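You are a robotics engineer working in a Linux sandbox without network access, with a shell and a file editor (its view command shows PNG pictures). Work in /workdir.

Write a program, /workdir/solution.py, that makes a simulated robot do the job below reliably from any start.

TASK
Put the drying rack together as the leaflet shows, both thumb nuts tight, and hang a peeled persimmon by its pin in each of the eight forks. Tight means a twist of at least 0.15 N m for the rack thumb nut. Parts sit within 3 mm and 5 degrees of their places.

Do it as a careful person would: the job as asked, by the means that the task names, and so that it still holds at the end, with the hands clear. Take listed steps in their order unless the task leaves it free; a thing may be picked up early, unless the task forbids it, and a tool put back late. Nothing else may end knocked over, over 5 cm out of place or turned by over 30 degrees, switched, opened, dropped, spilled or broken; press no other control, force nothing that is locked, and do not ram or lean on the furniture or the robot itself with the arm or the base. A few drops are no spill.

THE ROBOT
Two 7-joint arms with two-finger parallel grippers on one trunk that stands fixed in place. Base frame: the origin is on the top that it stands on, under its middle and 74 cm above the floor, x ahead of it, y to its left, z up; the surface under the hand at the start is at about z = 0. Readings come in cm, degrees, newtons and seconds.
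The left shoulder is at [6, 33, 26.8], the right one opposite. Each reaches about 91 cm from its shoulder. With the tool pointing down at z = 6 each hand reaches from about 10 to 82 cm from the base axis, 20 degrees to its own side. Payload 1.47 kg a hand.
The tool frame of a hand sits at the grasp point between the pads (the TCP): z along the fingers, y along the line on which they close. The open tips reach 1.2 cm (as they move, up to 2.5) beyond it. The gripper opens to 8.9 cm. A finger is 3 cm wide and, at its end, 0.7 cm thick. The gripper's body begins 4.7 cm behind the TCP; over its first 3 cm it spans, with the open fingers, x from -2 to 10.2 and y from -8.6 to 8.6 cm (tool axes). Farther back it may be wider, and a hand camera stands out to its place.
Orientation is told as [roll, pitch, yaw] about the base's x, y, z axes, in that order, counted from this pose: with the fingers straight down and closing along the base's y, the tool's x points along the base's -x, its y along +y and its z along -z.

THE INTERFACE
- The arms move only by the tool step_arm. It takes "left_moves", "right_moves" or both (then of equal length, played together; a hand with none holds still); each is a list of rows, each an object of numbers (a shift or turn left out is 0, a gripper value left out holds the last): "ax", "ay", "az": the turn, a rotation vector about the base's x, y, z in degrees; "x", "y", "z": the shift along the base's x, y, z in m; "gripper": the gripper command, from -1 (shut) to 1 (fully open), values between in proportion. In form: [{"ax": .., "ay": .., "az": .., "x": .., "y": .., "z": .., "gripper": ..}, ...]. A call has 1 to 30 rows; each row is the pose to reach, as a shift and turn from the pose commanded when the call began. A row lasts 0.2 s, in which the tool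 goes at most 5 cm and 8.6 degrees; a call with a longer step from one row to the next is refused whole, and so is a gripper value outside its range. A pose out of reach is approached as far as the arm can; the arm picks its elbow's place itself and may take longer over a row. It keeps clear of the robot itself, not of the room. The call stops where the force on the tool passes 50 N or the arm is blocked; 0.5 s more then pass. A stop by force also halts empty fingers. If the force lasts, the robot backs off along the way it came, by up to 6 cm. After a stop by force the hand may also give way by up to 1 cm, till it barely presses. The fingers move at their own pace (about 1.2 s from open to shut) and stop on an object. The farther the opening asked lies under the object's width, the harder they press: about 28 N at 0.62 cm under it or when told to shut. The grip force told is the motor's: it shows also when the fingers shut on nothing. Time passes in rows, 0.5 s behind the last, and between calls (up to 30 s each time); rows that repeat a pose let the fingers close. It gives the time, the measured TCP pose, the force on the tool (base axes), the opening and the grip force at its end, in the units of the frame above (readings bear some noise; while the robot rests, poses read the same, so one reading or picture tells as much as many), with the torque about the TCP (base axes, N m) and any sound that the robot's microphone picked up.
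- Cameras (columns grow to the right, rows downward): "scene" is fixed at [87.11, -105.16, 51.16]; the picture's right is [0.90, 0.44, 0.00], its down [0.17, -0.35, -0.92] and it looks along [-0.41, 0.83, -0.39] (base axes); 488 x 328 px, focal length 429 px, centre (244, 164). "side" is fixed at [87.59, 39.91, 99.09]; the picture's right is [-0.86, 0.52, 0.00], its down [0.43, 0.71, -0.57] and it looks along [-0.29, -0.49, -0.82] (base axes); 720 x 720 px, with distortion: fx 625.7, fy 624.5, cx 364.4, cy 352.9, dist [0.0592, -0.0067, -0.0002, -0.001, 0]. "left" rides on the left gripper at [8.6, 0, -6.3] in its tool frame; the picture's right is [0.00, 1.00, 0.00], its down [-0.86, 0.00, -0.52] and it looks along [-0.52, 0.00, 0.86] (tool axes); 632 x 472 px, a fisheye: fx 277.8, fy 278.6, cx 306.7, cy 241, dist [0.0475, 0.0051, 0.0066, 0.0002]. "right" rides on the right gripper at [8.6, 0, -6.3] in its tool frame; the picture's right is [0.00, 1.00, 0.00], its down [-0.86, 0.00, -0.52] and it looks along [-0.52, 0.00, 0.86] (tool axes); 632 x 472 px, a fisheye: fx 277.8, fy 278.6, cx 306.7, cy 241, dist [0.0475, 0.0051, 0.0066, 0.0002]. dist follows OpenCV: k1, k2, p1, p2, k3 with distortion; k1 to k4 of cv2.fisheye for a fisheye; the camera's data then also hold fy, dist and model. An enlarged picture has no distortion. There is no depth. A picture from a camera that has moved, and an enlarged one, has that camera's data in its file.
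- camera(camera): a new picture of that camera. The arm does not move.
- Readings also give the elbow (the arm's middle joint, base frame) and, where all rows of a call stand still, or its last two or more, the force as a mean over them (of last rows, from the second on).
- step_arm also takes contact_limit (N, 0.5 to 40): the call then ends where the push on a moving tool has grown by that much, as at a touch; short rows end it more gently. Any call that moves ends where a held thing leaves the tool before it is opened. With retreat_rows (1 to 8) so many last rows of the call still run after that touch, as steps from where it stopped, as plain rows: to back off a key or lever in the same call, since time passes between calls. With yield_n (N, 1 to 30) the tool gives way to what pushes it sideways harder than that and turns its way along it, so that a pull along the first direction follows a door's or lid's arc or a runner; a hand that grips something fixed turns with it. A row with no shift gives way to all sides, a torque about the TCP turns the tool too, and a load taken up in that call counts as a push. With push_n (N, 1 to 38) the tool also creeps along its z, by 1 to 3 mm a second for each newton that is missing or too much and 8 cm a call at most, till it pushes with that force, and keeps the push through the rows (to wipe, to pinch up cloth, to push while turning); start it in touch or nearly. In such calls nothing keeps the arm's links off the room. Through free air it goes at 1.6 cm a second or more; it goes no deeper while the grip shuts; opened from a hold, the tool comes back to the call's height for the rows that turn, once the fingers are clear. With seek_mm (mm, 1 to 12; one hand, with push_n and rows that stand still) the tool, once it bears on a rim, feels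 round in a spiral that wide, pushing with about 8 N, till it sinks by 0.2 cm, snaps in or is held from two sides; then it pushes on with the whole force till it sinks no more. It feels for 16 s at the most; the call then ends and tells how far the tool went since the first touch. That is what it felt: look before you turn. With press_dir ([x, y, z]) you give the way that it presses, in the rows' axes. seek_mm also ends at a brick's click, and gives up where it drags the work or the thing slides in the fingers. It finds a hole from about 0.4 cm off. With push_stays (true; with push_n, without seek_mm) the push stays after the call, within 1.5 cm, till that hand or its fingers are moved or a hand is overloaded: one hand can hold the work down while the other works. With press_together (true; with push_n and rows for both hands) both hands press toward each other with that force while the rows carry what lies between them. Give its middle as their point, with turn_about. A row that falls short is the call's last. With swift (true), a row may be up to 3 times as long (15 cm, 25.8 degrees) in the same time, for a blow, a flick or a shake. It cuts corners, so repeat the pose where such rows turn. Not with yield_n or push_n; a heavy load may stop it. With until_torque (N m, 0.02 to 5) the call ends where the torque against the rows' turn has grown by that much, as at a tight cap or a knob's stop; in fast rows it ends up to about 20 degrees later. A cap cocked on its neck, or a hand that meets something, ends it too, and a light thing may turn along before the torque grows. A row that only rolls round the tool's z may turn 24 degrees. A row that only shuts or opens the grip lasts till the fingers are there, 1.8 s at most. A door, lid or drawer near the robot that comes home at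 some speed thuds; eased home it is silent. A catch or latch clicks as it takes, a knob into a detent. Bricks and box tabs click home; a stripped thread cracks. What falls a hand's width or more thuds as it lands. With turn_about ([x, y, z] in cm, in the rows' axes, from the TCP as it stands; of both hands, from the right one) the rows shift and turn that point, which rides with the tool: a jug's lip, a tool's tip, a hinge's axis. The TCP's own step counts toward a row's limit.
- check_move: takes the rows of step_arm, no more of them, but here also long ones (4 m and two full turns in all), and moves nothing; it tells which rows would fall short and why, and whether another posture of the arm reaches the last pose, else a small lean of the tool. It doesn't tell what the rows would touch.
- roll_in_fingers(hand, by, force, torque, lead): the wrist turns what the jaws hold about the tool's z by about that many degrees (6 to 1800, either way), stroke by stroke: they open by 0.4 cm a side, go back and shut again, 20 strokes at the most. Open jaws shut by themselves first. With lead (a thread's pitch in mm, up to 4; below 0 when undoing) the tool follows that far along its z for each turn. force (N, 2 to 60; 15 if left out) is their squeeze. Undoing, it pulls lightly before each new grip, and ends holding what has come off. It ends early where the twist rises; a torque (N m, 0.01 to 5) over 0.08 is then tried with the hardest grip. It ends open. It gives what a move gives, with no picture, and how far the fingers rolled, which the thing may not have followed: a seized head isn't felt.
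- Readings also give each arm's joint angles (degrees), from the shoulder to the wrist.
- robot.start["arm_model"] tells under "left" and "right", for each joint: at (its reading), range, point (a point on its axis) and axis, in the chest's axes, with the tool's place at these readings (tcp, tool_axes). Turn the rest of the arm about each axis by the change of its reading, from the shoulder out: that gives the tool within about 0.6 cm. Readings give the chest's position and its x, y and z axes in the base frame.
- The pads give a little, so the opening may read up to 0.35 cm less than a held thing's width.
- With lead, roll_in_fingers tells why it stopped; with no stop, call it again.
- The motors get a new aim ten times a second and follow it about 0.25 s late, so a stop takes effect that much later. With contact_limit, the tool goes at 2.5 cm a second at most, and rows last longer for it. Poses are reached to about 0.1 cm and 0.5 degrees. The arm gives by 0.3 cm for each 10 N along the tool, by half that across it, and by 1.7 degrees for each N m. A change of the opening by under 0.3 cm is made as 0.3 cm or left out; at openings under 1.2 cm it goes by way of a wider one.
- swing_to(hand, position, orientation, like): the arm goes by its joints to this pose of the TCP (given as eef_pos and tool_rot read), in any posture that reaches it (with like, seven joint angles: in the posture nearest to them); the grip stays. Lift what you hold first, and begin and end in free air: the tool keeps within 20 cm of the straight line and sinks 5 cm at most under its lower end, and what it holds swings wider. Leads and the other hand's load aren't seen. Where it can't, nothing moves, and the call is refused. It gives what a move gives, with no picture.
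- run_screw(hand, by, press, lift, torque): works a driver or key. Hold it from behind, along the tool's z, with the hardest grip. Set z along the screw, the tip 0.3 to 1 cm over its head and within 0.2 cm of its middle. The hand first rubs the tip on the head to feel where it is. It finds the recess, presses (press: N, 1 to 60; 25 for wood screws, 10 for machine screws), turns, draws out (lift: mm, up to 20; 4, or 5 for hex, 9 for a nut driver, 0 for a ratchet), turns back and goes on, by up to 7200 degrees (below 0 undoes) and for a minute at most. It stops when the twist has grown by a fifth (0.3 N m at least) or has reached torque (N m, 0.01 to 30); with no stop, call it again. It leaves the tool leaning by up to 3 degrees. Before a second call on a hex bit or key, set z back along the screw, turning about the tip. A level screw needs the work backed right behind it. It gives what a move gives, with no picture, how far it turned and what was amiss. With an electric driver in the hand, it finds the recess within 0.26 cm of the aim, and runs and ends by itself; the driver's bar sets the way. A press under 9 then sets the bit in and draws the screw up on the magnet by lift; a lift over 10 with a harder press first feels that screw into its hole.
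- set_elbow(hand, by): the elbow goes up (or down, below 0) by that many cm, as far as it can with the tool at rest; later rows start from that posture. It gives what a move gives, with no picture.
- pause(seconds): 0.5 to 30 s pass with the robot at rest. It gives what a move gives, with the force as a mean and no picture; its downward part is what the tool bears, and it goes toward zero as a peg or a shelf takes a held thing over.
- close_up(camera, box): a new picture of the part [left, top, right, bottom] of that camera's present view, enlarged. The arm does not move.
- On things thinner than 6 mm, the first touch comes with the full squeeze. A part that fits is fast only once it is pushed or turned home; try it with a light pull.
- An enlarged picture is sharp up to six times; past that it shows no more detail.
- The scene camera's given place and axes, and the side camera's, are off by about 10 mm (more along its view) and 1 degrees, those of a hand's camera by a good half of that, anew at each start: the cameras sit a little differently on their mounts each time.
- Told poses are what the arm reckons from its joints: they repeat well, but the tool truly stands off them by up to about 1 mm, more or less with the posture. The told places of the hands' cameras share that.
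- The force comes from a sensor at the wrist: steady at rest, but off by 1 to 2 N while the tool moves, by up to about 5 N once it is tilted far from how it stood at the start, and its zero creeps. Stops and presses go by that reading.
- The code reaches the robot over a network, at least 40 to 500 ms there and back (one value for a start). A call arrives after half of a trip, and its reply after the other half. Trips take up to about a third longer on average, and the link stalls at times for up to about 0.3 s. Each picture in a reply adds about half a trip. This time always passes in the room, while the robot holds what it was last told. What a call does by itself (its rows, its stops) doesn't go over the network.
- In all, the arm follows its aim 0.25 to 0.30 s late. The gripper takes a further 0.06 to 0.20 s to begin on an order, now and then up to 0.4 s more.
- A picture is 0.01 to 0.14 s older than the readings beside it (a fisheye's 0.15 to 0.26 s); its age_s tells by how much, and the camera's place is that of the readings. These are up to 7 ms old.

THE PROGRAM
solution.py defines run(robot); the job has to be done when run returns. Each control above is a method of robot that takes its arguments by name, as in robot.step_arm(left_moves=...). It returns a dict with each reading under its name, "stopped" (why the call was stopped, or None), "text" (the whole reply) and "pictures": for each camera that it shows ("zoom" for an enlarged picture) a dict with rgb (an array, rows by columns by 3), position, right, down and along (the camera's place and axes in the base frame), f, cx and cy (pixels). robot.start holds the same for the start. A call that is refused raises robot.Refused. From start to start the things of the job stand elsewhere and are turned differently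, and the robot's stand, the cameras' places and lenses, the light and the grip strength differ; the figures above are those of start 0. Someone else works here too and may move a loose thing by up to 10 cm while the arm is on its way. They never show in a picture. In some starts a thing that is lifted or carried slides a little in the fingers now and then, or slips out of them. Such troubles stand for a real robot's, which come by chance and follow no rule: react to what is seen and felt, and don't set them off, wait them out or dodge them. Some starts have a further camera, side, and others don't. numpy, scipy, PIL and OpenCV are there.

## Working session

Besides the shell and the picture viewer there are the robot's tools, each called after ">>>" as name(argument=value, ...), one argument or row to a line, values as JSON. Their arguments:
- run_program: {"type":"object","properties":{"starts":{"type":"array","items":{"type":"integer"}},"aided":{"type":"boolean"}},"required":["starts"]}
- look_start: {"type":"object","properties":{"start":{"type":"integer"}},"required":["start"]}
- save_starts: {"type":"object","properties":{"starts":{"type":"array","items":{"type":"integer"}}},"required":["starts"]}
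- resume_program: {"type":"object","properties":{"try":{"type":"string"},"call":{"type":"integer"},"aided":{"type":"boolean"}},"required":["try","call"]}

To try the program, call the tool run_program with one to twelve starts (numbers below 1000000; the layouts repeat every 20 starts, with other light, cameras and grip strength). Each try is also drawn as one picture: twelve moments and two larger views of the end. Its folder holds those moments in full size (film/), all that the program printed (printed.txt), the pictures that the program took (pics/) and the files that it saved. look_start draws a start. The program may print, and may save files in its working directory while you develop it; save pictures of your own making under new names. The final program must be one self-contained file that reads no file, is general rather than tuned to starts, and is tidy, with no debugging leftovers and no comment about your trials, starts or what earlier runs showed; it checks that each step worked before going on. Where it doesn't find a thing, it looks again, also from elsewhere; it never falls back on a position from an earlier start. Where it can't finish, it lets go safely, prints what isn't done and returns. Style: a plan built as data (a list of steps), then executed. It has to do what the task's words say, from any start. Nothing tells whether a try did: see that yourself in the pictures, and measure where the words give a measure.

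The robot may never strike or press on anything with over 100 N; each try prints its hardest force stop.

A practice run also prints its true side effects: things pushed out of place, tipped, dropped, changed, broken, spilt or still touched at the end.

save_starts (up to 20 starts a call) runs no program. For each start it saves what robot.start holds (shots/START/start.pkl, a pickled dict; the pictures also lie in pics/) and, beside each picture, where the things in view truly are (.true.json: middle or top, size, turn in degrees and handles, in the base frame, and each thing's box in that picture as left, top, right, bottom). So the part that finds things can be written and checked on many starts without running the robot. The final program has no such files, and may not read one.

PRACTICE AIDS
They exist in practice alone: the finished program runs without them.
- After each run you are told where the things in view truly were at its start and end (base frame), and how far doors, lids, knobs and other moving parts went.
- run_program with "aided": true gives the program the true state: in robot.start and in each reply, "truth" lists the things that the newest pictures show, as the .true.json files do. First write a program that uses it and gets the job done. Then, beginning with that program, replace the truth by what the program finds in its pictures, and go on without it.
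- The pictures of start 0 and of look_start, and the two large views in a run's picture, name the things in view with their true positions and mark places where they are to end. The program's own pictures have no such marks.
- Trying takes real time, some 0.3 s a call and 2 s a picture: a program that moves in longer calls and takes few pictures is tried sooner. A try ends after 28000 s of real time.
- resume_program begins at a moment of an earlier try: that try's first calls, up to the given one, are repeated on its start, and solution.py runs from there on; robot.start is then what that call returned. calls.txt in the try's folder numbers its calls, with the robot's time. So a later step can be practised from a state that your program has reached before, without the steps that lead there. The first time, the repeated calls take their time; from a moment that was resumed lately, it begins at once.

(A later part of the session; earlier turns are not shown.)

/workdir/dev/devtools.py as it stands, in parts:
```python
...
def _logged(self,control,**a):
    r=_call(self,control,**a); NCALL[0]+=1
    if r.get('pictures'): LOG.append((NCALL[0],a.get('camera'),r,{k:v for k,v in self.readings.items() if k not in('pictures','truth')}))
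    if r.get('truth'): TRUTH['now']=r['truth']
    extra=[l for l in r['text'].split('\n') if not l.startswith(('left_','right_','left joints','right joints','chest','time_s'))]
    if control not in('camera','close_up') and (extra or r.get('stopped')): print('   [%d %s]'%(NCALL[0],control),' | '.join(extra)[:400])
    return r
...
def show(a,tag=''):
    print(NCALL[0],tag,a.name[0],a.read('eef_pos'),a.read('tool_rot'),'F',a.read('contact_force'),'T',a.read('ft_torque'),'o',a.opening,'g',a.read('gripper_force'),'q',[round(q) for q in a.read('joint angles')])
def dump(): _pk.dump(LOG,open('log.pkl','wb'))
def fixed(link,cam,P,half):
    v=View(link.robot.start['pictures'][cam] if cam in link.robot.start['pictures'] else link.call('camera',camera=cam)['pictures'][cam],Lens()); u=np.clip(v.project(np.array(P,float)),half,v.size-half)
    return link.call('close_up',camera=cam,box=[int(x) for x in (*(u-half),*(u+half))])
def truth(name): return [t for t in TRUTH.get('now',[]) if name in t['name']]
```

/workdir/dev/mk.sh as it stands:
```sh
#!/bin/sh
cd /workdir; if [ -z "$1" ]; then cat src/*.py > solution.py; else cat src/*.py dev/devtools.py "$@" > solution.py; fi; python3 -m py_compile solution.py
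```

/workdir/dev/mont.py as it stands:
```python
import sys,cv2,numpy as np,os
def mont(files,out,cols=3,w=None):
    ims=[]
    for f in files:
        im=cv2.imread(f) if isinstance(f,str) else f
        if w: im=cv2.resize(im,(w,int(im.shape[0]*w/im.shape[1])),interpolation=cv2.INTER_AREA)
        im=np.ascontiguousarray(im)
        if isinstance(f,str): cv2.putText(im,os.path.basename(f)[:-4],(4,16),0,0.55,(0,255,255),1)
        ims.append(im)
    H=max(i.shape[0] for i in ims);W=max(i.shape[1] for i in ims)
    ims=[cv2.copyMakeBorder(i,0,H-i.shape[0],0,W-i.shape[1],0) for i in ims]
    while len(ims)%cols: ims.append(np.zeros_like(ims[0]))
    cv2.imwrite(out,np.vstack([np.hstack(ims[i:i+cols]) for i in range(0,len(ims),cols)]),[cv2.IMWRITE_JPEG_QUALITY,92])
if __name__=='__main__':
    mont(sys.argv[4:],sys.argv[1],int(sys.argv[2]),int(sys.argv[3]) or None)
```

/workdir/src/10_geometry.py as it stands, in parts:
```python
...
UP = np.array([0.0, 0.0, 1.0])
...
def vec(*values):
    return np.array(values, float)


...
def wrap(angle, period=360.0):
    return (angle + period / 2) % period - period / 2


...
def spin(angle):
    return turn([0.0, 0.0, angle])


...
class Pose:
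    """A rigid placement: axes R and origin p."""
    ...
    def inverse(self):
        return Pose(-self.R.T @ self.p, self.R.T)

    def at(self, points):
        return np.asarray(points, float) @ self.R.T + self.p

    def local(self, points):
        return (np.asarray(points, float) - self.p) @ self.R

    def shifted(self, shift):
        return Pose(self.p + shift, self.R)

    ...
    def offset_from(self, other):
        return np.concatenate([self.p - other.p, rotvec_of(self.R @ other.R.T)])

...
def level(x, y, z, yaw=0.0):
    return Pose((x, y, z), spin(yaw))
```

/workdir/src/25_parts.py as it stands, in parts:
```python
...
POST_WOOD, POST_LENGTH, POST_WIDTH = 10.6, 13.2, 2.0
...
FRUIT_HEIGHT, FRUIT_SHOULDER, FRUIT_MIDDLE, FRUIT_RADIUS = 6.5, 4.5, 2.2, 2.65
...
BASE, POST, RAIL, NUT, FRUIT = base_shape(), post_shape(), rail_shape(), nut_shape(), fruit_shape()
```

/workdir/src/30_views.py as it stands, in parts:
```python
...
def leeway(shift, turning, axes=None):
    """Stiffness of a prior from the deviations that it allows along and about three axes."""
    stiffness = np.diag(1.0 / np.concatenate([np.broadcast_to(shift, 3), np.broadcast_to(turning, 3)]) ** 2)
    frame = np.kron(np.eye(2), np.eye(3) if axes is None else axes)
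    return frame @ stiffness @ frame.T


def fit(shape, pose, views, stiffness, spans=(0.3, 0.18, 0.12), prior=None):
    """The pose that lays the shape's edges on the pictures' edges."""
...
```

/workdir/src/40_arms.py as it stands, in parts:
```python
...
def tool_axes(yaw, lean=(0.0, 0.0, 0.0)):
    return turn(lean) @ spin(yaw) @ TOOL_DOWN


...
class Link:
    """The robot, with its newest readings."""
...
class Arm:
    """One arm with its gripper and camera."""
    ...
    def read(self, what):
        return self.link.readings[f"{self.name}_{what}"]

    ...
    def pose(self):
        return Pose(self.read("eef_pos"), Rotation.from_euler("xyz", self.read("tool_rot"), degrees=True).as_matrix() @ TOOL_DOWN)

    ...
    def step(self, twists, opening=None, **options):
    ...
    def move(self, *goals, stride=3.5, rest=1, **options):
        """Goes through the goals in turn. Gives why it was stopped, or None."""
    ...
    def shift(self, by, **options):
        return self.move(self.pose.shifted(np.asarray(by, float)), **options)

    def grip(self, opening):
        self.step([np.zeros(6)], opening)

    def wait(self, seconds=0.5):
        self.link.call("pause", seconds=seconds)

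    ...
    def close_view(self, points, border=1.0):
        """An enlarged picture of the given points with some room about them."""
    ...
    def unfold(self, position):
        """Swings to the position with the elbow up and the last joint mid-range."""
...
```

>>> run_program(
  starts=[22],
  aided=true,
)

```text
start 22: the program ran to its end; ended at 98 s after 67 calls; force stops 0; side effects: none; picture: runs/013_start22/film.png
truly, at the start (base frame, cm): drying rack base middle [51.8, -4.5, 2.4], turned 176.0 degrees; rack post middle [41.5, -42.5, 7.1], turned 90.0 degrees; rack post middle [41.5, -33.5, 7.1], turned 90.0 degrees; fork rail middle [52.0, 27.4, 2.3], turned -179.0 degrees; peeled persimmon middle [62.5, -46.2, 3.8], turned 90.0 degrees; peeled persimmon middle [62.5, -38.0, 3.8], turned 127.0 degrees; peeled persimmon middle [66.8, -21.9, 3.3], turned 14.0 degrees; peeled persimmon middle [53.5, -46.2, 3.8], turned -159.0 degrees; peeled persimmon middle [53.5, -38.0, 3.8], turned -122.0 degrees; peeled persimmon middle [53.5, -29.8, 3.8], turned -85.0 degrees; peeled persimmon middle [62.7, 15.5, 3.8], turned -47.0 degrees; peeled persimmon middle [54.2, 15.4, 3.8], turned -10.0 degrees; rack thumb nut middle [47.7, 14.1, 1.5], turned -91.0 degrees; rack thumb nut middle [39.6, 12.3, 1.5], turned -151.0 degrees; drying rack leaflet middle [24.2, -6.5, 13.3], turned 92.0 degrees; fork rail tray middle [52.1, 22.4, 0.8], turned 91.0 degrees
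truly, at the end (base frame, cm): drying rack base middle [51.8, -4.5, 2.4], turned 176.0 degrees; rack post middle [41.5, -42.5, 7.1], turned 90.0 degrees; rack post middle [41.5, -33.5, 7.1], turned 90.0 degrees; fork rail middle [52.0, 27.4, 2.3], turned -179.0 degrees; peeled persimmon middle [62.5, -46.2, 3.8], turned 90.0 degrees; peeled persimmon middle [62.5, -38.0, 3.8], turned 127.0 degrees; peeled persimmon middle [66.8, -21.9, 3.3], turned 14.0 degrees; peeled persimmon middle [53.5, -46.2, 3.8], turned -159.0 degrees; peeled persimmon middle [53.5, -38.0, 3.8], turned -122.0 degrees; peeled persimmon middle [53.5, -29.8, 3.8], turned -85.0 degrees; peeled persimmon middle [62.7, 15.5, 3.8], turned -47.0 degrees; peeled persimmon middle [54.2, 15.4, 3.8], turned -10.0 degrees; rack thumb nut middle [47.7, 14.1, 1.5], turned -91.0 degrees; rack thumb nut middle [39.6, 12.3, 1.5], turned -151.0 degrees; drying rack leaflet middle [24.2, -6.5, 13.3], turned 92.0 degrees; fork rail tray middle [52.1, 22.4, 0.8], turned 91.0 degrees
.36  0.01  0.1   0.1 ] tip [ 0.11  0.06 -0.36]
down .2 [ 0.13  0.1  -0.6   0.01  0.1   0.1 ] tip [ 0.11  0.1  -0.6 ]
down .2 [ 0.14  0.07 -0.77  0.01  0.1   0.1 ] tip [ 0.12  0.07 -0.77]
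down .2 [ 0.2   0.09 -1.01  0.01  0.1   0.1 ] tip [ 0.18  0.09 -1.01]
down .2 [ 0.18  0.09 -1.18  0.01  0.1   0.1 ] tip [ 0.16  0.09 -1.18]
x+.03 [ 0.18  0.09 -1.17  0.01  0.1   0.1 ] tip [ 0.16  0.09 -1.17]
x+.03 [ 0.18  0.09 -1.18  0.01  0.1   0.1 ] tip [ 0.16  0.09 -1.18]
x+.03 [ 0.18  0.09 -1.18  0.01  0.1   0.1 ] tip [ 0.16  0.09 -1.18]
x+.03 [ 0.27  0.16 -1.19  0.01  0.1   0.1 ] tip [ 0.25  0.16 -1.19]
x+.03 [ 0.27  0.16 -1.19  0.01  0.1   0.1 ] tip [ 0.25  0.16 -1.19]
x+.03 [ 0.32  0.04 -1.2   0.01  0.1   0.1 ] tip [ 0.3   0.04 -1.2 ]
x+.03 [ 0.42  0.1  -1.2   0.01  0.1   0.1 ] tip [ 0.4  0.1 -1.2]
x+.03 [ 0.41  0.1  -1.2   0.01  0.1   0.1 ] tip [ 0.39  0.1  -1.2 ]
x-.03 [ 0.41  0.1  -1.2   0.01  0.1   0.1 ] tip [ 0.39  0.1  -1.2 ]
x-.03 [ 0.41  0.1  -1.2   0.01  0.1   0.1 ] tip [ 0.39  0.1  -1.2 ]
x-.03 [ 0.32  0.05 -1.21  0.01  0.1   0.1 ] tip [ 0.3   0.05 -1.21]
x-.03 [ 0.32  0.05 -1.21  0.01  0.1   0.1 ] tip [ 0.3   0.05 -1.21]
x-.03 [ 0.27  0.16 -1.21  0.01  0.1   0.1 ] tip [ 0.25  0.16 -1.21]
x-.03 [ 0.19  0.09 -1.2   0.01  0.1   0.1 ] tip [ 0.17  0.09 -1.2 ]
x-.03 [ 0.19  0.1  -1.21  0.01  0.1   0.1 ] tip [ 0.17  0.1  -1.21]
x-.03 [ 0.19  0.1  -1.2   0.01  0.1   0.1 ] tip [ 0.17  0.1  -1.2 ]
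y+.03 [ 0.19  0.1  -1.2   0.01  0.1   0.1 ] tip [ 0.17  0.1  -1.2 ]
y+.03 [ 0.13  0.2  -1.21  0.01  0.1   0.1 ] tip [ 0.11  0.2  -1.21]
y+.03 [ 0.14  0.19 -1.21  0.01  0.1   0.1 ] tip [ 0.12  0.19 -1.21]
y+.03 [ 0.14  0.19 -1.21  0.01  0.1   0.1 ] tip [ 0.12  0.19 -1.21]
y+.03 [ 0.13  0.19 -1.21  0.01  0.1   0.1 ] tip [ 0.11  0.19 -1.21]
y+.03 [ 0.2   0.33 -1.13  0.01  0.1   0.1 ] tip [ 0.18  0.33 -1.13]
y+.03 [ 0.2   0.32 -1.12  0.01  0.1   0.1 ] tip [ 0.18  0.32 -1.12]
y+.03 [ 0.2   0.32 -1.12  0.01  0.1   0.1 ] tip [ 0.18  0.32 -1.12]
y-.03 [ 0.2   0.32 -1.12  0.01  0.1   0.1 ] tip [ 0.18  0.32 -1.12]
y-.03 [ 0.2   0.32 -1.12  0.01  0.1   0.1 ] tip [ 0.18  0.32 -1.12]
y-.03 [ 0.2   0.32 -1.12  0.01  0.1   0.1 ] tip [ 0.18  0.32 -1.12]
y-.03 [ 0.17  0.17 -1.1   0.01  0.1   0.1 ] tip [ 0.15  0.17 -1.1 ]
y-.03 [ 0.17  0.19 -1.11  0.01  0.1   0.1 ] tip [ 0.15  0.19 -1.11]
y-.03 [ 0.17  0.19 -1.11  0.01  0.1   0.1 ] tip [ 0.15  0.19 -1.11]
y-.03 [ 0.17  0.18 -1.11  0.01  0.1   0.1 ] tip [ 0.15  0.18 -1.11]
y-.03 [ 0.21  0.09 -1.12  0.01  0.1   0.1 ] tip [ 0.19  0.09 -1.12]
```

```bash
cd /workdir; sed 's/  */ /g' runs/013_start22/printed.txt | head -42
```

```text
arrive [0.03 0. 0.03 0.01 0.1 0.1 ] tip [0.01 0. 0.03]
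wait [0.02 0. 0.01 0.01 0.1 0.1 ] tip [0. 0. 0.01]
wait [0.02 0. 0.01 0.01 0.1 0.1 ] tip [0. 0. 0.01]
wait [0.02 0. 0.01 0.01 0.1 0.1 ] tip [0. 0. 0.01]
zero rows [0.02 0. 0.01 0.01 0.1 0.1 ] tip [0. 0. 0.01]
zero rows [0.02 0. 0.01 0.01 0.1 0.1 ] tip [0. 0. 0.01]
zero rows [0.02 0. 0.01 0.01 0.1 0.1 ] tip [0. 0. 0.01]
cycle [0.02 0. 0.04 0.01 0.1 0.1 ] tip [0. 0. 0.04]
cycle [0.04 0. 0.07 0.01 0.1 0.1 ] tip [0.02 0. 0.07]
cycle [0.01 0. 0.03 0.01 0.1 0.1 ] tip [-0.01 0. 0.03]
cycle [ 0.01 -0.01 0.05 0.01 0.1 0.1 ] tip [-0.01 -0.01 0.05]
cycle+.02x [0.04 0. 0.06 0.01 0.1 0.1 ] tip [0.02 0. 0.06]
cycle+.02x [0.05 0. 0.08 0.01 0.1 0.1 ] tip [0.03 0. 0.08]
cycle+.02x [ 0.09 -0.02 -0.02 0.01 0.1 0.1 ] tip [ 0.07 -0.02 -0.02]
cycle+.02x [ 0.09 -0.02 -0.03 0.01 0.2 0.1 ] tip [ 0.05 -0.02 -0.03]
cycle+.02x [0.15 0.01 0.07 0.01 0.1 0.1 ] tip [0.13 0.01 0.07]
cycle+.02x [0.18 0. 0.07 0.01 0.1 0.1 ] tip [0.16 0. 0.07]
cycle+.02y [0.19 0.01 0.08 0.01 0.1 0.1 ] tip [0.17 0.01 0.08]
cycle+.02y [0.2 0.01 0.03 0.01 0.1 0.1 ] tip [0.18 0.01 0.03]
cycle+.02y [0.22 0.03 0. 0.01 0.1 0.1 ] tip [0.2 0.03 0. ]
cycle+.02y [ 0.16 0.09 -0.01 0.01 0.1 0.1 ] tip [ 0.14 0.09 -0.01]
cycle+.02y [0.16 0.11 0.01 0.01 0.1 0.1 ] tip [0.14 0.11 0.01]
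cycle+.02y [0.21 0.11 0.04 0.01 0.1 0.1 ] tip [0.19 0.11 0.04]
down .2 [ 0.11 0.05 -0.19 0.01 0.1 0.1 ] tip [ 0.09 0.05 -0.19]
down .2 [ 0.13 0.06 -0.36 0.01 0.1 0.1 ] tip [ 0.11 0.06 -0.36]
down .2 [ 0.13 0.1 -0.6 0.01 0.1 0.1 ] tip [ 0.11 0.1 -0.6 ]
down .2 [ 0.14 0.07 -0.77 0.01 0.1 0.1 ] tip [ 0.12 0.07 -0.77]
down .2 [ 0.2 0.09 -1.01 0.01 0.1 0.1 ] tip [ 0.18 0.09 -1.01]
down .2 [ 0.18 0.09 -1.18 0.01 0.1 0.1 ] tip [ 0.16 0.09 -1.18]
x+.03 [ 0.18 0.09 -1.17 0.01 0.1 0.1 ] tip [ 0.16 0.09 -1.17]
x+.03 [ 0.18 0.09 -1.18 0.01 0.1 0.1 ] tip [ 0.16 0.09 -1.18]
x+.03 [ 0.18 0.09 -1.18 0.01 0.1 0.1 ] tip [ 0.16 0.09 -1.18]
x+.03 [ 0.27 0.16 -1.19 0.01 0.1 0.1 ] tip [ 0.25 0.16 -1.19]
x+.03 [ 0.27 0.16 -1.19 0.01 0.1 0.1 ] tip [ 0.25 0.16 -1.19]
x+.03 [ 0.32 0.04 -1.2 0.01 0.1 0.1 ] tip [ 0.3 0.04 -1.2 ]
x+.03 [ 0.42 0.1 -1.2 0.01 0.1 0.1 ] tip [ 0.4 0.1 -1.2]
x+.03 [ 0.41 0.1 -1.2 0.01 0.1 0.1 ] tip [ 0.39 0.1 -1.2 ]
x-.03 [ 0.41 0.1 -1.2 0.01 0.1 0.1 ] tip [ 0.39 0.1 -1.2 ]
x-.03 [ 0.41 0.1 -1.2 0.01 0.1 0.1 ] tip [ 0.39 0.1 -1.2 ]
x-.03 [ 0.32 0.05 -1.21 0.01 0.1 0.1 ] tip [ 0.3 0.05 -1.21]
x-.03 [ 0.32 0.05 -1.21 0.01 0.1 0.1 ] tip [ 0.3 0.05 -1.21]
x-.03 [ 0.27 0.16 -1.21 0.01 0.1 0.1 ] tip [ 0.25 0.16 -1.21]
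```

```bash
cd /workdir; cat > dev/e10.py <<'E'
def run(robot):
    link=Link(robot); L=Arm(link,'left'); R=Arm(link,'right')
    R.move(Pose([42,-40,36],R.pose.R)); L.move(Pose([42,25,36],L.pose.R))
    R.unfold(vec(45,-40,36)); L.unfold(vec(45,35,36))
    g=Pose([44,-4,9],tool_axes(176)); R.move(g.shifted(15*UP),g,rest=2)
    base=level(51.8,-4.53,0,176.05); cmd=np.zeros(3)
    def pr(tag):
        global base
        v=R.close_view(base.at([[8,0,4]]),4); b=fit(BASE,base,[v],leeway([1,1,1],[.01,.01,.01]),spans=(0.6,0.3,0.18,0.12,0.1))
        print(cmd,R.pose.offset_from(g)[:3],'cam',v.told.p.round(3),(v.told.offset_from(g@R.mount)[3:]),'base',b.p,R.read('joint angles'))
    globals()['base']=base
    for d in [[.03,0,0]]*8+[[0,.03,0]]*8+[[0,0,-.05]]*5:
        R.step([[*d,0,0,0]]*3); cmd+=d; pr('')
E
dev/mk.sh dev/e10.py
```

```text
(no output)
```

>>> run_program(
  starts=[22],
  aided=true,
)

```text
start 22: the program ran to its end; ended at 57 s after 49 calls; force stops 0; side effects: none; picture: runs/014_start22/film.png
truly, at the start (base frame, cm): drying rack base middle [51.8, -4.5, 2.4], turned 176.0 degrees; rack post middle [41.5, -42.5, 7.1], turned 90.0 degrees; rack post middle [41.5, -33.5, 7.1], turned 90.0 degrees; fork rail middle [52.0, 27.4, 2.3], turned -179.0 degrees; peeled persimmon middle [62.5, -46.2, 3.8], turned 90.0 degrees; peeled persimmon middle [62.5, -38.0, 3.8], turned 127.0 degrees; peeled persimmon middle [66.8, -21.9, 3.3], turned 14.0 degrees; peeled persimmon middle [53.5, -46.2, 3.8], turned -159.0 degrees; peeled persimmon middle [53.5, -38.0, 3.8], turned -122.0 degrees; peeled persimmon middle [53.5, -29.8, 3.8], turned -85.0 degrees; peeled persimmon middle [62.7, 15.5, 3.8], turned -47.0 degrees;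 peeled persimmon middle [54.2, 15.4, 3.8], turned -10.0 degrees; rack thumb nut middle [47.7, 14.1, 1.5], turned -91.0 degrees; rack thumb nut middle [39.6, 12.3, 1.5], turned -151.0 degrees; drying rack leaflet middle [24.2, -6.5, 13.3], turned 92.0 degrees; fork rail tray middle [52.1, 22.4, 0.8], turned 91.0 degrees
truly, at the end (base frame, cm): drying rack base middle [51.8, -4.5, 2.4], turned 176.0 degrees; rack post middle [41.5, -42.5, 7.1], turned 90.0 degrees; rack post middle [41.5, -33.5, 7.1], turned 90.0 degrees; fork rail middle [52.0, 27.4, 2.3], turned -179.0 degrees; peeled persimmon middle [62.5, -46.2, 3.8], turned 90.0 degrees; peeled persimmon middle [62.5, -38.0, 3.8], turned 127.0 degrees; peeled persimmon middle [66.8, -21.9, 3.3], turned 14.0 degrees; peeled persimmon middle [53.5, -46.2, 3.8], turned -159.0 degrees; peeled persimmon middle [53.5, -38.0, 3.8], turned -122.0 degrees; peeled persimmon middle [53.5, -29.8, 3.8], turned -85.0 degrees; peeled persimmon middle [62.7, 15.5, 3.8], turned -47.0 degrees; peeled persimmon middle [54.2, 15.4, 3.8], turned -10.0 degrees; rack thumb nut middle [47.7, 14.1, 1.5], turned -91.0 degrees; rack thumb nut middle [39.6, 12.3, 1.5], turned -151.0 degrees; drying rack leaflet middle [24.2, -6.5, 13.3], turned 92.0 degrees; fork rail tray middle [52.1, 22.4, 0.8], turned 91.0 degrees
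.08  0.26 -0.3 ] base [52.18 -4.33  0.21] [11.4, 14.8, 26.4, 124.9, -9.6, 42.3, 48.5]
[0.18 0.   0.  ] [ 0.21 -0.09  0.  ] cam [52.82 -4.74 15.34] [-0.07  0.25 -0.29] base [52.17 -4.33  0.22] [11.3, 14.7, 26.4, 125.0, -9.5, 42.3, 48.4]
[0.21 0.   0.  ] [ 0.27 -0.03  0.  ] cam [52.91 -4.7  15.3 ] [-0.06  0.25 -0.32] base [52.18 -4.34  0.2 ] [11.3, 14.9, 26.3, 124.7, -9.6, 42.4, 48.4]
[0.24 0.   0.  ] [ 0.27 -0.03  0.  ] cam [52.91 -4.7  15.3 ] [-0.06  0.24 -0.32] base [52.18 -4.34  0.19] [11.3, 14.9, 26.3, 124.7, -9.6, 42.4, 48.4]
[0.24 0.03 0.  ] [ 0.27 -0.03  0.  ] cam [52.91 -4.7  15.3 ] [-0.06  0.24 -0.32] base [52.18 -4.34  0.19] [11.3, 14.9, 26.3, 124.7, -9.6, 42.4, 48.4]
[0.24 0.06 0.  ] [ 0.27 -0.03  0.  ] cam [52.91 -4.7  15.3 ] [-0.06  0.24 -0.32] base [52.18 -4.34  0.19] [11.3, 14.9, 26.3, 124.7, -9.6, 42.4, 48.4]
[0.24 0.09 0.  ] [ 0.22  0.07 -0.03] cam [52.88 -4.59 15.31] [-0.06  0.25 -0.29] base [52.17 -4.33  0.18] [11.4, 14.9, 26.4, 124.7, -9.7, 42.4, 48.5]
[0.24 0.12 0.  ] [ 0.22  0.06 -0.03] cam [52.88 -4.59 15.31] [-0.06  0.25 -0.29] base [52.18 -4.32  0.18] [11.4, 14.9, 26.4, 124.7, -9.7, 42.4, 48.5]
[0.24 0.15 0.  ] [ 0.33  0.09 -0.01] cam [52.97 -4.54 15.31] [-0.08  0.27 -0.31] base [52.17 -4.32  0.19] [11.5, 15.1, 26.3, 124.5, -9.7, 42.5, 48.6]
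[0.24 0.18 0.  ] [0.33 0.09 0.  ] cam [52.97 -4.54 15.32] [-0.08  0.27 -0.31] base [52.17 -4.32  0.2 ] [11.5, 15.1, 26.3, 124.5, -9.7, 42.5, 48.6]
[0.24 0.21 0.  ] [ 0.29  0.18 -0.02] cam [52.92 -4.48 15.3 ] [-0.07  0.25 -0.29] base [52.16 -4.35  0.17] [11.6, 15.2, 26.3, 124.4, -9.8, 42.5, 48.7]
[0.24 0.24 0.  ] [ 0.28  0.18 -0.02] cam [52.92 -4.48 15.31] [-0.07  0.24 -0.3 ] base [52.17 -4.35  0.19] [11.6, 15.2, 26.3, 124.4, -9.8, 42.5, 48.7]
[ 0.24  0.24 -0.05] [ 0.28  0.18 -0.02] cam [52.92 -4.48 15.3 ] [-0.07  0.24 -0.3 ] base [52.17 -4.35  0.18] [11.6, 15.2, 26.3, 124.4, -9.8, 42.5, 48.7]
[ 0.24  0.24 -0.1 ] [ 0.28  0.18 -0.13] cam [52.92 -4.43 15.19] [-0.08  0.27 -0.29] base [52.17 -4.3   0.18] [11.6, 15.3, 26.3, 124.5, -9.9, 42.3, 48.8]
[ 0.24  0.24 -0.15] [ 0.29  0.18 -0.13] cam [52.93 -4.43 15.19] [-0.08  0.26 -0.29] base [52.17 -4.31  0.17] [11.6, 15.3, 26.3, 124.5, -9.9, 42.3, 48.8]
[ 0.24  0.24 -0.2 ] [ 0.28  0.2  -0.21] cam [52.92 -4.44 15.11] [-0.1   0.26 -0.31] base [52.17 -4.31  0.2 ] [11.6, 15.4, 26.3, 124.5, -10.0, 42.2, 48.9]
[ 0.24  0.24 -0.25] [ 0.29  0.2  -0.2 ] cam [52.93 -4.44 15.11] [-0.09  0.26 -0.3 ] base [52.18 -4.32  0.19] [11.6, 15.4, 26.3, 124.5, -10.0, 42.2, 48.9]
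```

```bash
cd /workdir; sed 's/  */ /g' runs/014_start22/printed.txt | head -9
```

```text
[0.03 0. 0. ] [ 0.05 -0.02 0.03] cam [52.7 -4.69 15.33] [-0.09 0.25 -0.28] base [52.18 -4.34 0.21] [11.3, 14.6, 26.5, 125.1, -9.5, 42.3, 48.5]
[0.06 0. 0. ] [ 0.05 -0.02 0.03] cam [52.7 -4.69 15.33] [-0.09 0.25 -0.28] base [52.19 -4.34 0.21] [11.3, 14.6, 26.5, 125.1, -9.5, 42.3, 48.5]
[0.09 0. 0. ] [0.15 0.03 0.03] cam [52.78 -4.64 15.31] [-0.08 0.26 -0.3 ] base [52.17 -4.33 0.2 ] [11.4, 14.8, 26.4, 124.9, -9.6, 42.3, 48.5]
[0.12 0. 0. ] [0.15 0.03 0.03] cam [52.78 -4.64 15.32] [-0.08 0.26 -0.3 ] base [52.18 -4.33 0.21] [11.4, 14.8, 26.4, 124.9, -9.6, 42.3, 48.5]
[0.15 0. 0. ] [0.15 0.02 0.03] cam [52.78 -4.64 15.32] [-0.08 0.26 -0.3 ] base [52.18 -4.33 0.21] [11.4, 14.8, 26.4, 124.9, -9.6, 42.3, 48.5]
[0.18 0. 0. ] [ 0.21 -0.09 0. ] cam [52.82 -4.74 15.34] [-0.07 0.25 -0.29] base [52.17 -4.33 0.22] [11.3, 14.7, 26.4, 125.0, -9.5, 42.3, 48.4]
[0.21 0. 0. ] [ 0.27 -0.03 0. ] cam [52.91 -4.7 15.3 ] [-0.06 0.25 -0.32] base [52.18 -4.34 0.2 ] [11.3, 14.9, 26.3, 124.7, -9.6, 42.4, 48.4]
[0.24 0. 0. ] [ 0.27 -0.03 0. ] cam [52.91 -4.7 15.3 ] [-0.06 0.24 -0.32] base [52.18 -4.34 0.19] [11.3, 14.9, 26.3, 124.7, -9.6, 42.4, 48.4]
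[0.24 0.03 0. ] [ 0.27 -0.03 0. ] cam [52.91 -4.7 15.3 ] [-0.06 0.24 -0.32] base [52.18 -4.34 0.19] [11.3, 14.9, 26.3, 124.7, -9.6, 42.4, 48.4]
```

```bash
cd /workdir; cat > dev/e11.py <<'E'
def brief(name): return [(t['centre'],t['yaw'],t['tilt']) for t in truth(name)]
OFFS=sorted([(0.11*i,0.11*j) for i in range(-3,4) for j in range(-3,4)],key=lambda d:math.hypot(*d))
def peck(a,held,goal,rim,need,limit):
    for k,(dx,dy) in enumerate(OFFS[:25]):
        g=goal(rim+0.3).shifted(vec(dx,dy,0)); a.shift([0,0,max(0,g.p[2]-a.pose.p[2])],rest=0); a.move(g)
        st=a.step([[0,0,-0.1*k,0,0,0] for k in range(1,11)],contact_limit=limit)
        p=(a.pose@held).p; print('peck',k,(p-(goal(0)@held).p))
        if p[2]<rim-need: return True
def run(robot):
    link=Link(robot); L=Arm(link,'left'); R=Arm(link,'right')
    R.move(Pose([42,-40,36],R.pose.R)); L.move(Pose([42,25,36],L.pose.R))
    R.unfold(vec(45,-40,36)); L.unfold(vec(45,35,36))
    base=level(51.8,-4.53,0,176.05)
    R.grip(4)
    for y,sx in ((-33.5,8),(-42.5,-8)):
        post=level(41.5,y,0.5,90)
        g=Pose(post.at([0,0,POST_WOOD-2.2+2.5]),tool_axes(post.yaw+90))
        R.move(g.shifted(12*UP),g.shifted(5*UP)); R.move(g,stride=1.5,rest=3); R.grip(0); held=R.pose.inverse()@post
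        R.shift([0,0,14],stride=2)
        def goal(z): return base@level(sx,0,z,-90)@held.inverse()
        if R.move(goal(13),goal(5.3),rest=3): return
        peck(R,held,goal,4.8,0.1,4)
        R.step([np.zeros(6)]*20,push_n=6,yield_n=1); show(R,'pushed'); print('foot',base.local((R.pose@held).p))
        R.grip(4); R.shift([0,0,12])
    R.move(Pose([45,-45,28],tool_axes(180)))
    L.grip(4.5); rail=level(52.05,27.4,1.5,0.6)
    g=Pose(rail.at([0,0,0.2+2.48]),tool_axes(rail.yaw+180))
    L.move(g.shifted(14*UP),rest=3)
    L.move(g,stride=1.5,rest=2); L.grip(0); held=L.pose.inverse()@rail
    L.shift([0,0,18],stride=2)
    def goal(z): return base@level(0,0,z,180)@held.inverse()
    L.move(goal(17.5),goal(15.5)); peck(L,held,goal,15.2,0.3,3)
    L.shift([0,0,-3.4],stride=0.2,contact_limit=4); L.wait(); print('rail at',(base.inverse()@L.pose@held).p)
    L.grip(4.5); L.shift([0,0,8])
    for nut,sx in ((level(47.7,14.1,0.5,-91.2+22.5),8),(level(39.6,12.3,0.5,-151+22.5+45),-8)):
        g=Pose(nut.at([0,0,0.7+2.48]),tool_axes(nut.yaw+225))
        L.move(g.shifted(20*UP),g.shifted(6*UP),rest=3); L.grip(4.5)
        L.move(g,stride=1.5,rest=2); L.grip(0); held=L.pose.inverse()@nut
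        L.shift([0,0,18],stride=2)
        def goal(z): return base@level(sx,0,z,180)@held.inverse()
        L.move(goal(18),goal(15.7),rest=3)
        peck(L,held,goal,15.2,0.3,3); show(L,'on')
        home=L.pose; total=0
        def roll(by,rate,**o):
            n=math.ceil(abs(by)/rate); ax=-L.pose.R[:,2]
            return L.step([np.r_[0,0,0,ax*by*k/n] for k in range(1,n+1)],**o)
        for k in range(16):
            a0=L.pose.yaw
            st=roll(-180,22.5 if total<1700 else 6,until_torque=0.06); total+=-wrap(L.pose.yaw-a0+90)+90
            if k%3==0 or st: show(L,f'stroke {total:.0f}')
            if st: break
            L.grip(3.8); roll(180,22.5); L.step([[0,0,-0.05,0,0,0]],0); L.grip(0)
        for k in range(30):
            L.step([[0,0,0,0,0,-3]]*2); tz=L.read('ft_torque')[2]; print(round(L.pose.yaw,1),tz,L.opening,end=' | ')
            if abs(tz)>(0.25 if sx>0 else 0.7): break
        L.wait(1); show(L,'held'); L.grip(3.8); show(L,'open')
        fixed(link,'scene',base.at([sx,0,15]),60); print(brief('nut'),brief('base'),brief('rail'),brief('post'))
        L.shift([0,0,6])
    L.move(Pose([45,35,28],tool_axes(180)))
    for (x,y,z),drop,o in (((62.5,-46.2,.5),0,0),((62.5,-38,.5),1,0),((53.5,-46.2,.5),2,0),((53.5,-38,.5),3,0),((66.8,-21.9,0),4,1.3)):
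        R.grip(3.5); g=Pose([x,y,z+FRUIT_HEIGHT-0.3-0.35+2.48],tool_axes(180))
        R.move(g.shifted(6*UP)); R.move(g,stride=1.5,rest=2); R.grip(o); o1=R.opening; R.shift([0,0,4],stride=1); R.wait(); print('open',o1,R.opening,R.read('gripper_force'),R.force)
        R.move(g.shifted(drop*UP),stride=0.5); R.grip(3.5); R.shift([0,0,5])
    fr=level(53.5,-29.8,0.5); fx,sy=4,1
    g=Pose(fr.at([0,0,FRUIT_HEIGHT-0.3-0.35+2.48]),tool_axes(180))
    R.move(g.shifted(6*UP),rest=3)
    R.move(g,stride=1.5,rest=2); R.grip(1.3); show(R,'shut'); held=R.pose.inverse()@fr
    R.shift([0,0,8],stride=2); show(R,'lift')
    def goal(out,z): return Pose(base.at([fx,sy*out,12.5+z-6.2]),spin(base.yaw+90+180))@held.inverse()
    R.move(goal(11,3),goal(7.5,1.3),rest=3); show(R,'before')
    R.close_view((R.pose@held).at([[0,0,0],[0,0,6.5]]),4)
    R.move(goal(4.55,1.3),stride=0.3,contact_limit=3); R.wait(); show(R,'in')
    fixed(link,'scene',base.at([fx,6,12]),40)
    R.shift([0,0,-1],stride=0.1,contact_limit=2); R.wait(); show(R,'down'); print(base.local((R.pose@held).at([0,0,6.2])))
    R.close_view((R.pose@held).at([[0,0,0],[0,0,6.5]]),4)
    R.grip(3.5); R.shift([0,0,5]); fixed(link,'scene',base.at([fx,6,12]),40); R.close_view(base.at([[fx,4.5,12]]),5); print(brief('persimmon'))
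    dump()
E
sed -i "s/if control not in('camera','close_up') and (extra or r.get('stopped')):/extra=[l for l in extra if 'changed by as much' not in l]\n    if control not in('camera','close_up') and extra:/" dev/devtools.py; dev/mk.sh dev/e11.py
```

```text
(no output)
```

>>> run_program(
  starts=[22],
  aided=true,
)

```text
start 22: the program ran to its end; ended at 523 s after 289 calls; force stops 0; side effects: gam fruit0 broken; gam fruit1 broken; gam fruit3 broken; gam fruit4 broken; picture: runs/015_start22/film.png
truly, at the start (base frame, cm): drying rack base middle [51.8, -4.5, 2.4], turned 176.0 degrees; rack post middle [41.5, -42.5, 7.1], turned 90.0 degrees; rack post middle [41.5, -33.5, 7.1], turned 90.0 degrees; fork rail middle [52.0, 27.4, 2.3], turned -179.0 degrees; peeled persimmon middle [62.5, -46.2, 3.8], turned 90.0 degrees; peeled persimmon middle [62.5, -38.0, 3.8], turned 127.0 degrees; peeled persimmon middle [66.8, -21.9, 3.3], turned 14.0 degrees; peeled persimmon middle [53.5, -46.2, 3.8], turned -159.0 degrees; peeled persimmon middle [53.5, -38.0, 3.8], turned -122.0 degrees; peeled persimmon middle [53.5, -29.8, 3.8], turned -85.0 degrees; peeled persimmon middle [62.7, 15.5, 3.8], turned -47.0 degrees; peeled persimmon middle [54.2, 15.4, 3.8], turned -10.0 degrees; rack thumb nut middle [47.7, 14.1, 1.5], turned -91.0 degrees; rack thumb nut middle [39.6, 12.3, 1.5], turned -151.0 degrees; drying rack leaflet middle [24.2, -6.5, 13.3], turned 92.0 degrees; fork rail tray middle [52.1, 22.4, 0.8], turned 91.0 degrees
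truly, at the end (base frame, cm): drying rack base middle [51.7, -4.3, 2.4], turned 175.0 degrees; rack post middle [59.7, -5.0, 8.6], turned 83.0 degrees; rack post middle [43.8, -3.7, 8.6], turned 85.0 degrees; fork rail middle [51.8, -4.3, 13.3], turned 176.0 degrees; peeled persimmon middle [62.5, -46.2, 3.8], turned 90.0 degrees; peeled persimmon middle [62.6, -37.8, 3.8], turned 132.0 degrees; peeled persimmon middle [66.9, -21.9, 3.3], turned 16.0 degrees; peeled persimmon middle [53.5, -46.2, 3.8], turned -166.0 degrees; peeled persimmon middle [53.6, -37.9, 3.8], turned -125.0 degrees; peeled persimmon middle [46.3, -17.5, 2.1], turned -14.0 degrees; peeled persimmon middle [62.7, 15.5, 3.8], turned -47.0 degrees; peeled persimmon middle [54.2, 15.4, 3.8], turned -10.0 degrees; rack thumb nut middle [43.8, -3.8, 15.0], turned -56.0 degrees; rack thumb nut middle [59.7, -5.0, 15.0], turned -126.0 degrees; drying rack leaflet middle [24.2, -6.5, 13.3], turned 92.0 degrees; fork rail tray middle [52.1, 22.4, 0.8], turned 91.0 degrees
.01] o 2.6 g 27.0 q [3, 57, 61, 63, -45, 83, -84]
   [192 step_arm] stopped in row 28 (left hand): the torque grew by the amount asked; the commanded pose is now the measured one
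192 stroke 2142 l [59.79, -5.02, 17.47] [0.3, 3.1, 60.7] F [0.3, 0.1, 0.1] T [-0.08, 0.0, -0.04] o 2.6 g 26.9 q [3, 55, 59, 64, -42, 81, -66]
-122.1 0.03 2.6 | -125.0 0.02 2.6 | -128.1 0.02 2.6 | -131.0 0.03 2.6 | -134.1 0.05 2.6 | -137.0 0.04 2.6 | -140.0 0.06 2.6 | -142.8 0.03 2.6 | -145.8 0.06 2.6 | -148.9 0.06 2.6 | -152.1 0.07 2.6 | -154.9 0.11 2.6 | -157.9 0.12 2.6 | -160.8 0.21 2.6 | -164.0 0.21 2.6 | -166.6 0.19 2.6 | -169.7 0.21 2.6 | -172.6 0.3 2.6 | -175.6 0.26 2.6 | -178.5 0.34 2.6 | 178.6 0.33 2.6 | 175.4 0.38 2.6 | 172.6 0.39 2.6 | 169.6 0.4 2.6 | 166.7 0.45 2.64 | 163.6 0.36 2.64 | 160.5 0.31 2.68 | 157.4 0.32 2.72 | 154.4 0.27 2.76 | 151.3 0.26 2.76 | 223 held l [59.79, -5.05, 17.42] [0.1, 3.2, -28.8] F [0.0, -0.6, -0.4] T [-0.04, -0.01, 0.17] o 2.76 g 26.6 q [6, 62, 66, 56, -52, 91, -153]
224 open l [59.75, -4.93, 17.42] [0.1, 3.2, -29.4] F [-0.4, 0.3, -0.3] T [-0.05, -0.05, -0.02] o 3.76 g 0.0 q [6, 61, 66, 57, -52, 91, -154]
[([43.8, -3.8, 15.0], -56.0, 0), ([59.7, -5.0, 15.0], -126.0, 0)] [([51.8, -4.4, 2.4], 176.0, 0)] [([51.8, -4.3, 13.3], 176.0, 0), ([52.1, 22.4, 0.8], 91.0, 0)] [([59.7, -5.0, 8.6], 83.0, 0), ([43.8, -3.8, 8.6], 85.0, 0)]
open 1.24 1.08 27.2 [ 0.   0.4 -0.8]
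open 1.24 0.96 27.5 [ 0.2  0.4 -0.5]
open 1.28 1.16 26.7 [-0.1  0.7 -0.7]
open 1.32 1.16 26.9 [ 0.1  0.6 -0.6]
open 1.44 1.44 6.3 [-0.1  0.8 -0.8]
276 shut r [53.52, -29.77, 8.81] [0.0, 0.1, 179.7] F [0.1, 0.5, 0.1] T [-0.08, 0.0, 0.01] o 1.48 g 8.0 q [3, 13, 1, 126, 0, 41, 4]
277 lift r [53.5, -29.77, 16.85] [0.0, 0.1, 179.7] F [-0.1, 0.7, -0.8] T [-0.11, -0.02, 0.01] o 1.48 g 7.6 q [3, 5, 1, 121, 0, 54, 4]
278 before r [47.28, -11.68, 15.84] [0.0, 0.0, -94.1] F [-0.1, 0.4, -0.7] T [-0.07, -0.02, 0.02] o 1.48 g 7.0 q [14, 4, 14, 124, -1, 52, -58]
281 in r [47.31, -11.47, 15.88] [0.0, 0.0, -94.1] F [0.3, 0.7, -0.5] T [-0.12, 0.03, 0.02] o 1.48 g 7.7 q [14, 4, 14, 124, -1, 52, -57]
284 down r [47.36, -11.48, 15.8] [0.0, 0.0, -94.2] F [0.2, 0.7, -0.1] T [-0.11, 0.02, 0.02] o 1.48 g 7.7 q [14, 4, 14, 124, -1, 52, -57]
[ 3.92  7.26 13.69]
[([62.5, -46.2, 3.8], 90.0, 0), ([62.6, -37.8, 3.8], 132.0, 0), ([66.9, -21.9, 3.3], 16.0, 0), ([53.5, -46.2, 3.8], -166.0, 0), ([53.6, -37.9, 3.8], -125.0, 0), ([46.3, -17.5, 2.1], -14.0, 116), ([62.7, 15.5, 3.8], -47.0, 0), ([54.2, 15.4, 3.8], -10.0, 0)]
```

```bash
cd /workdir; sed 's/  */ /g' runs/015_start22/printed.txt | cut -c1-700 | head -48
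```

```text
peck 0 [-0.01 0.02 4.61]
16 pushed r [43.89, -3.96, 12.9] [0.6, -0.3, 176.1] F [-0.5, 0.6, 5.1] T [0.03, 0.06, 0.02] o 2.0 g 26.7 q [11, 10, 28, 123, -7, 49, 46]
foot [ 8. -0.01 2.03]
peck 0 [0.05 0.04 4.61]
27 pushed r [59.81, -5.04, 12.9] [0.0, -0.1, 176.7] F [-1.6, -0.7, 7.4] T [-0.09, 0.19, 0.0] o 2.0 g 26.7 q [16, 32, 14, 90, -9, 59, 36]
foot [-8.03 -0.03 2.01]
peck 0 [ 0. -0.01 14.52]
rail at [-0.04 -0. 12.53]
peck 0 [-0.02 -0.01 14.66]
52 on l [43.83, -3.96, 17.86] [-0.2, -0.1, -138.8] F [-0.7, 0.0, 0.4] T [-0.06, 0.03, 0.0] o 2.6 g 26.8 q [26, 15, 19, 108, -6, 59, 89]
53 stroke 180 l [43.88, -4.06, 17.85] [0.4, 0.3, 41.2] F [-0.6, -1.3, -0.6] T [-0.29, 0.0, 0.01] o 2.6 g 26.8 q [8, 18, 40, 107, -13, 60, -85]
68 stroke 720 l [43.81, -3.98, 17.76] [-0.1, 0.4, 41.1] F [0.0, -0.4, 0.0] T [-0.1, -0.09, 0.0] o 2.6 g 27.3 q [7, 18, 41, 108, -13, 59, -85]
83 stroke 1261 l [43.79, -3.97, 17.56] [-0.6, -0.2, 41.0] F [-2.2, -0.3, 0.4] T [-0.07, 0.25, 0.01] o 2.6 g 26.5 q [9, 17, 38, 109, -13, 58, -86]
98 stroke 1801 l [43.85, -3.92, 17.43] [-0.9, -0.1, 41.0] F [-2.4, -0.5, 0.3] T [-0.1, 0.21, 0.02] o 2.6 g 26.8 q [7, 17, 40, 109, -13, 57, -85]
 [108 step_arm] stopped in row 29 (left hand): the torque grew by the amount asked; the commanded pose is now the measured one
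108 stroke 2152 l [43.77, -3.91, 17.35] [-1.1, -0.1, 51.2] F [-1.9, -0.2, 0.6] T [-0.1, 0.04, -0.06] o 2.6 g 26.7 q [9, 17, 39, 110, -13, 57, -76]
-131.4 0.03 2.6 | -134.6 0.03 2.6 | -137.4 0.05 2.6 | -140.7 0.04 2.6 | -143.6 0.04 2.6 | -146.4 0.04 2.6 | -149.4 0.06 2.6 | -152.4 0.11 2.6 | -155.6 0.11 2.6 | -158.4 0.12 2.6 | -161.4 0.13 2.6 | -164.1 0.17 2.6 | -167.2 0.22 2.6 | -170.0 0.27 2.6 | 123 held l [43.7, -3.92, 17.38] [-1.0, -0.1, 9.7] F [-1.0, 0.8, -0.2] T [-0.03, -0.05, 0.18] o 2.6 g 27.2 q [4, 18, 45, 109, -14, 58, -116]
124 open l [43.79, -3.93, 17.39] [-1.0, -0.1, 9.4] F [0.2, 0.4, -0.3] T [-0.07, 0.03, 0.0] o 3.8 g 0.1 q [3, 18, 45, 109, -15, 58, -116]
[([43.8, -3.9, 15.0], -56.0, 0), ([39.6, 12.3, 1.5], -151.0, 0)] [([51.8, -4.5, 2.4], 176.0, 0)] [([51.8, -4.4, 13.3], 176.0, 0)] [([59.8, -4.9, 8.6], 86.0, 0), ([43.8, -3.9, 8.6], 85.0, 0)]
peck 0 [ 0.05 0.05 14.67]
136 on l [59.85, -4.98, 17.95] [0.1, -0.3, -138.6] F [-0.2, 0.6, 0.3] T [-0.04, 0.0, -0.01] o 2.6 g 27.4 q [16, 45, 32, 65, -23, 75, 87]
137 stroke 180 l [59.83, -5.01, 17.93] [0.4, 0.6, 41.5] F [-0.6, 0.0, -0.5] T [-0.05, 0.06, 0.01] o 2.6 g 27.1 q [5, 55, 58, 62, -44, 83, -84]
152 stroke 720 l [59.81, -4.95, 17.81] [-0.1, 1.1, 41.1] F [-1.6, 2.0, 0.7] T [0.17, 0.31, 0.01] o 2.6 g 27.1 q [4, 55, 59, 64, -44, 82, -84]
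167 stroke 1261 l [59.81, -4.91, 17.7] [-0.3, 2.7, 41.1] F [-0.4, 1.9, -0.3] T [0.2, 0.17, 0.01] o 2.6 g 26.8 q [3, 56, 60, 63, -43, 82, -85]
182 stroke 1801 l [59.76, -4.99, 17.51] [-0.2, 2.6, 41.2] F [-1.9, 1.6, -0.3] T [0.17, 0.24, 0.01] o 2.6 g 27.0 q [3, 57, 61, 63, -45, 83, -84]
 [192 step_arm] stopped in row 28 (left hand): the torque grew by the amount asked; the commanded pose is now the measured one
192 stroke 2142 l [59.79, -5.02, 17.47] [0.3, 3.1, 60.7] F [0.3, 0.1, 0.1] T [-0.08, 0.0, -0.04] o 2.6 g 26.9 q [3, 55, 59, 64, -42, 81, -66]
-122.1 0.03 2.6 | -125.0 0.02 2.6 | -128.1 0.02 2.6 | -131.0 0.03 2.6 | -134.1 0.05 2.6 | -137.0 0.04 2.6 | -140.0 0.06 2.6 | -142.8 0.03 2.6 | -145.8 0.06 2.6 | -148.9 0.06 2.6 | -152.1 0.07 2.6 | -154.9 0.11 2.6 | -157.9 0.12 2.6 | -160.8 0.21 2.6 | -164.0 0.21 2.6 | -166.6 0.19 2.6 | -169.7 0.21 2.6 | -172.6 0.3 2.6 | -175.6 0.26 2.6 | -178.5 0.34 2.6 | 178.6 0.33 2.6 | 175.4 0.38 2.6 | 172.6 0.39 2.6 | 169.6 0.4 2.6 | 166.7 0.45 2.64 | 163.6 0.36 2.64 | 160.5 0.31 2.68 | 157.4 0.32 2.72 | 154.4 0.27 2.76 | 151.3 0.26 2.76 | 223 held l [59.79, -5.05, 17.42] [0.1, 3.2, -28.8] F [0.0, -0.6, -0.4] T [-0.04, -0.01, 0.17] o 2.76 g 26.6 q [6, 62, 66, 56, -52, 91, -153]
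224 open l [59.75, -4.93, 17.42] [0.1, 3.2, -29.4] F [-0.4, 0.3, -0.3] T [-0.05, -0.05, -0.02] o 3.76 g 0.0 q [6, 61, 66, 57, -52, 91, -154]
[([43.8, -3.8, 15.0], -56.0, 0), ([59.7, -5.0, 15.0], -126.0, 0)] [([51.8, -4.4, 2.4], 176.0, 0)] [([51.8, -4.3, 13.3], 176.0, 0), ([52.1, 22.4, 0.8], 91.0, 0)] [([59.7, -5.0, 8.6], 83.0, 0), ([43.8, -3.8, 8.6], 85.0, 0)]
open 1.24 1.08 27.2 [ 0. 0.4 -0.8]
open 1.24 0.96 27.5 [ 0.2 0.4 -0.5]
open 1.28 1.16 26.7 [-0.1 0.7 -0.7]
open 1.32 1.16 26.9 [ 0.1 0.6 -0.6]
open 1.44 1.44 6.3 [-0.1 0.8 -0.8]
276 shut r [53.52, -29.77, 8.81] [0.0, 0.1, 179.7] F [0.1, 0.5, 0.1] T [-0.08, 0.0, 0.01] o 1.48 g 8.0 q [3, 13, 1, 126, 0, 41, 4]
277 lift r [53.5, -29.77, 16.85] [0.0, 0.1, 179.7] F [-0.1, 0.7, -0.8] T [-0.11, -0.02, 0.01] o 1.48 g 7.6 q [3, 5, 1, 121, 0, 54, 4]
278 before r [47.28, -11.68, 15.84] [0.0, 0.0, -94.1] F [-0.1, 0.4, -0.7] T [-0.07, -0.02, 0.02] o 1.48 g 7.0 q [14, 4, 14, 124, -1, 52, -58]
281 in r [47.31, -11.47, 15.88] [0.0, 0.0, -94.1] F [0.3, 0.7, -0.5] T [-0.12, 0.03, 0.02] o 1.48 g 7.7 q [14, 4, 14, 124, -1, 52, -57]
284 down r [47.36, -11.48, 15.8] [0.0, 0.0, -94.2] F [0.2, 0.7, -0.1] T [-0.11, 0.02, 0.02] o 1.48 g 7.7 q [14, 4, 14, 124, -1, 52, -57]
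[ 3.92 7.26 13.69]
[([62.5, -46.2, 3.8], 90.0, 0), ([62.6, -37.8, 3.8], 132.0, 0), ([66.9, -21.9, 3.3], 16.0, 0), ([53.5, -46.2, 3.8], -166.0, 0), ([53.6, -37.9, 3.8], -125.0, 0), ([46.3, -17.5, 2.1], -14.0, 116), ([62.7, 15.5, 3.8], -47.0, 0), ([54.2, 15.4, 3.8], -10.0, 0)]
```

```bash
cd /workdir; P=runs/015_start22/pics; ls $P/*.png | tail -5; python3 dev/mont.py /tmp/v/a.png 3 520 $(ls $P/*.png | tail -5 | head -3)
```

```text
runs/015_start22/pics/322_zoom.png
runs/015_start22/pics/325_zoom.png
runs/015_start22/pics/328_zoom.png
runs/015_start22/pics/331_zoom.png
runs/015_start22/pics/332_zoom.png
```

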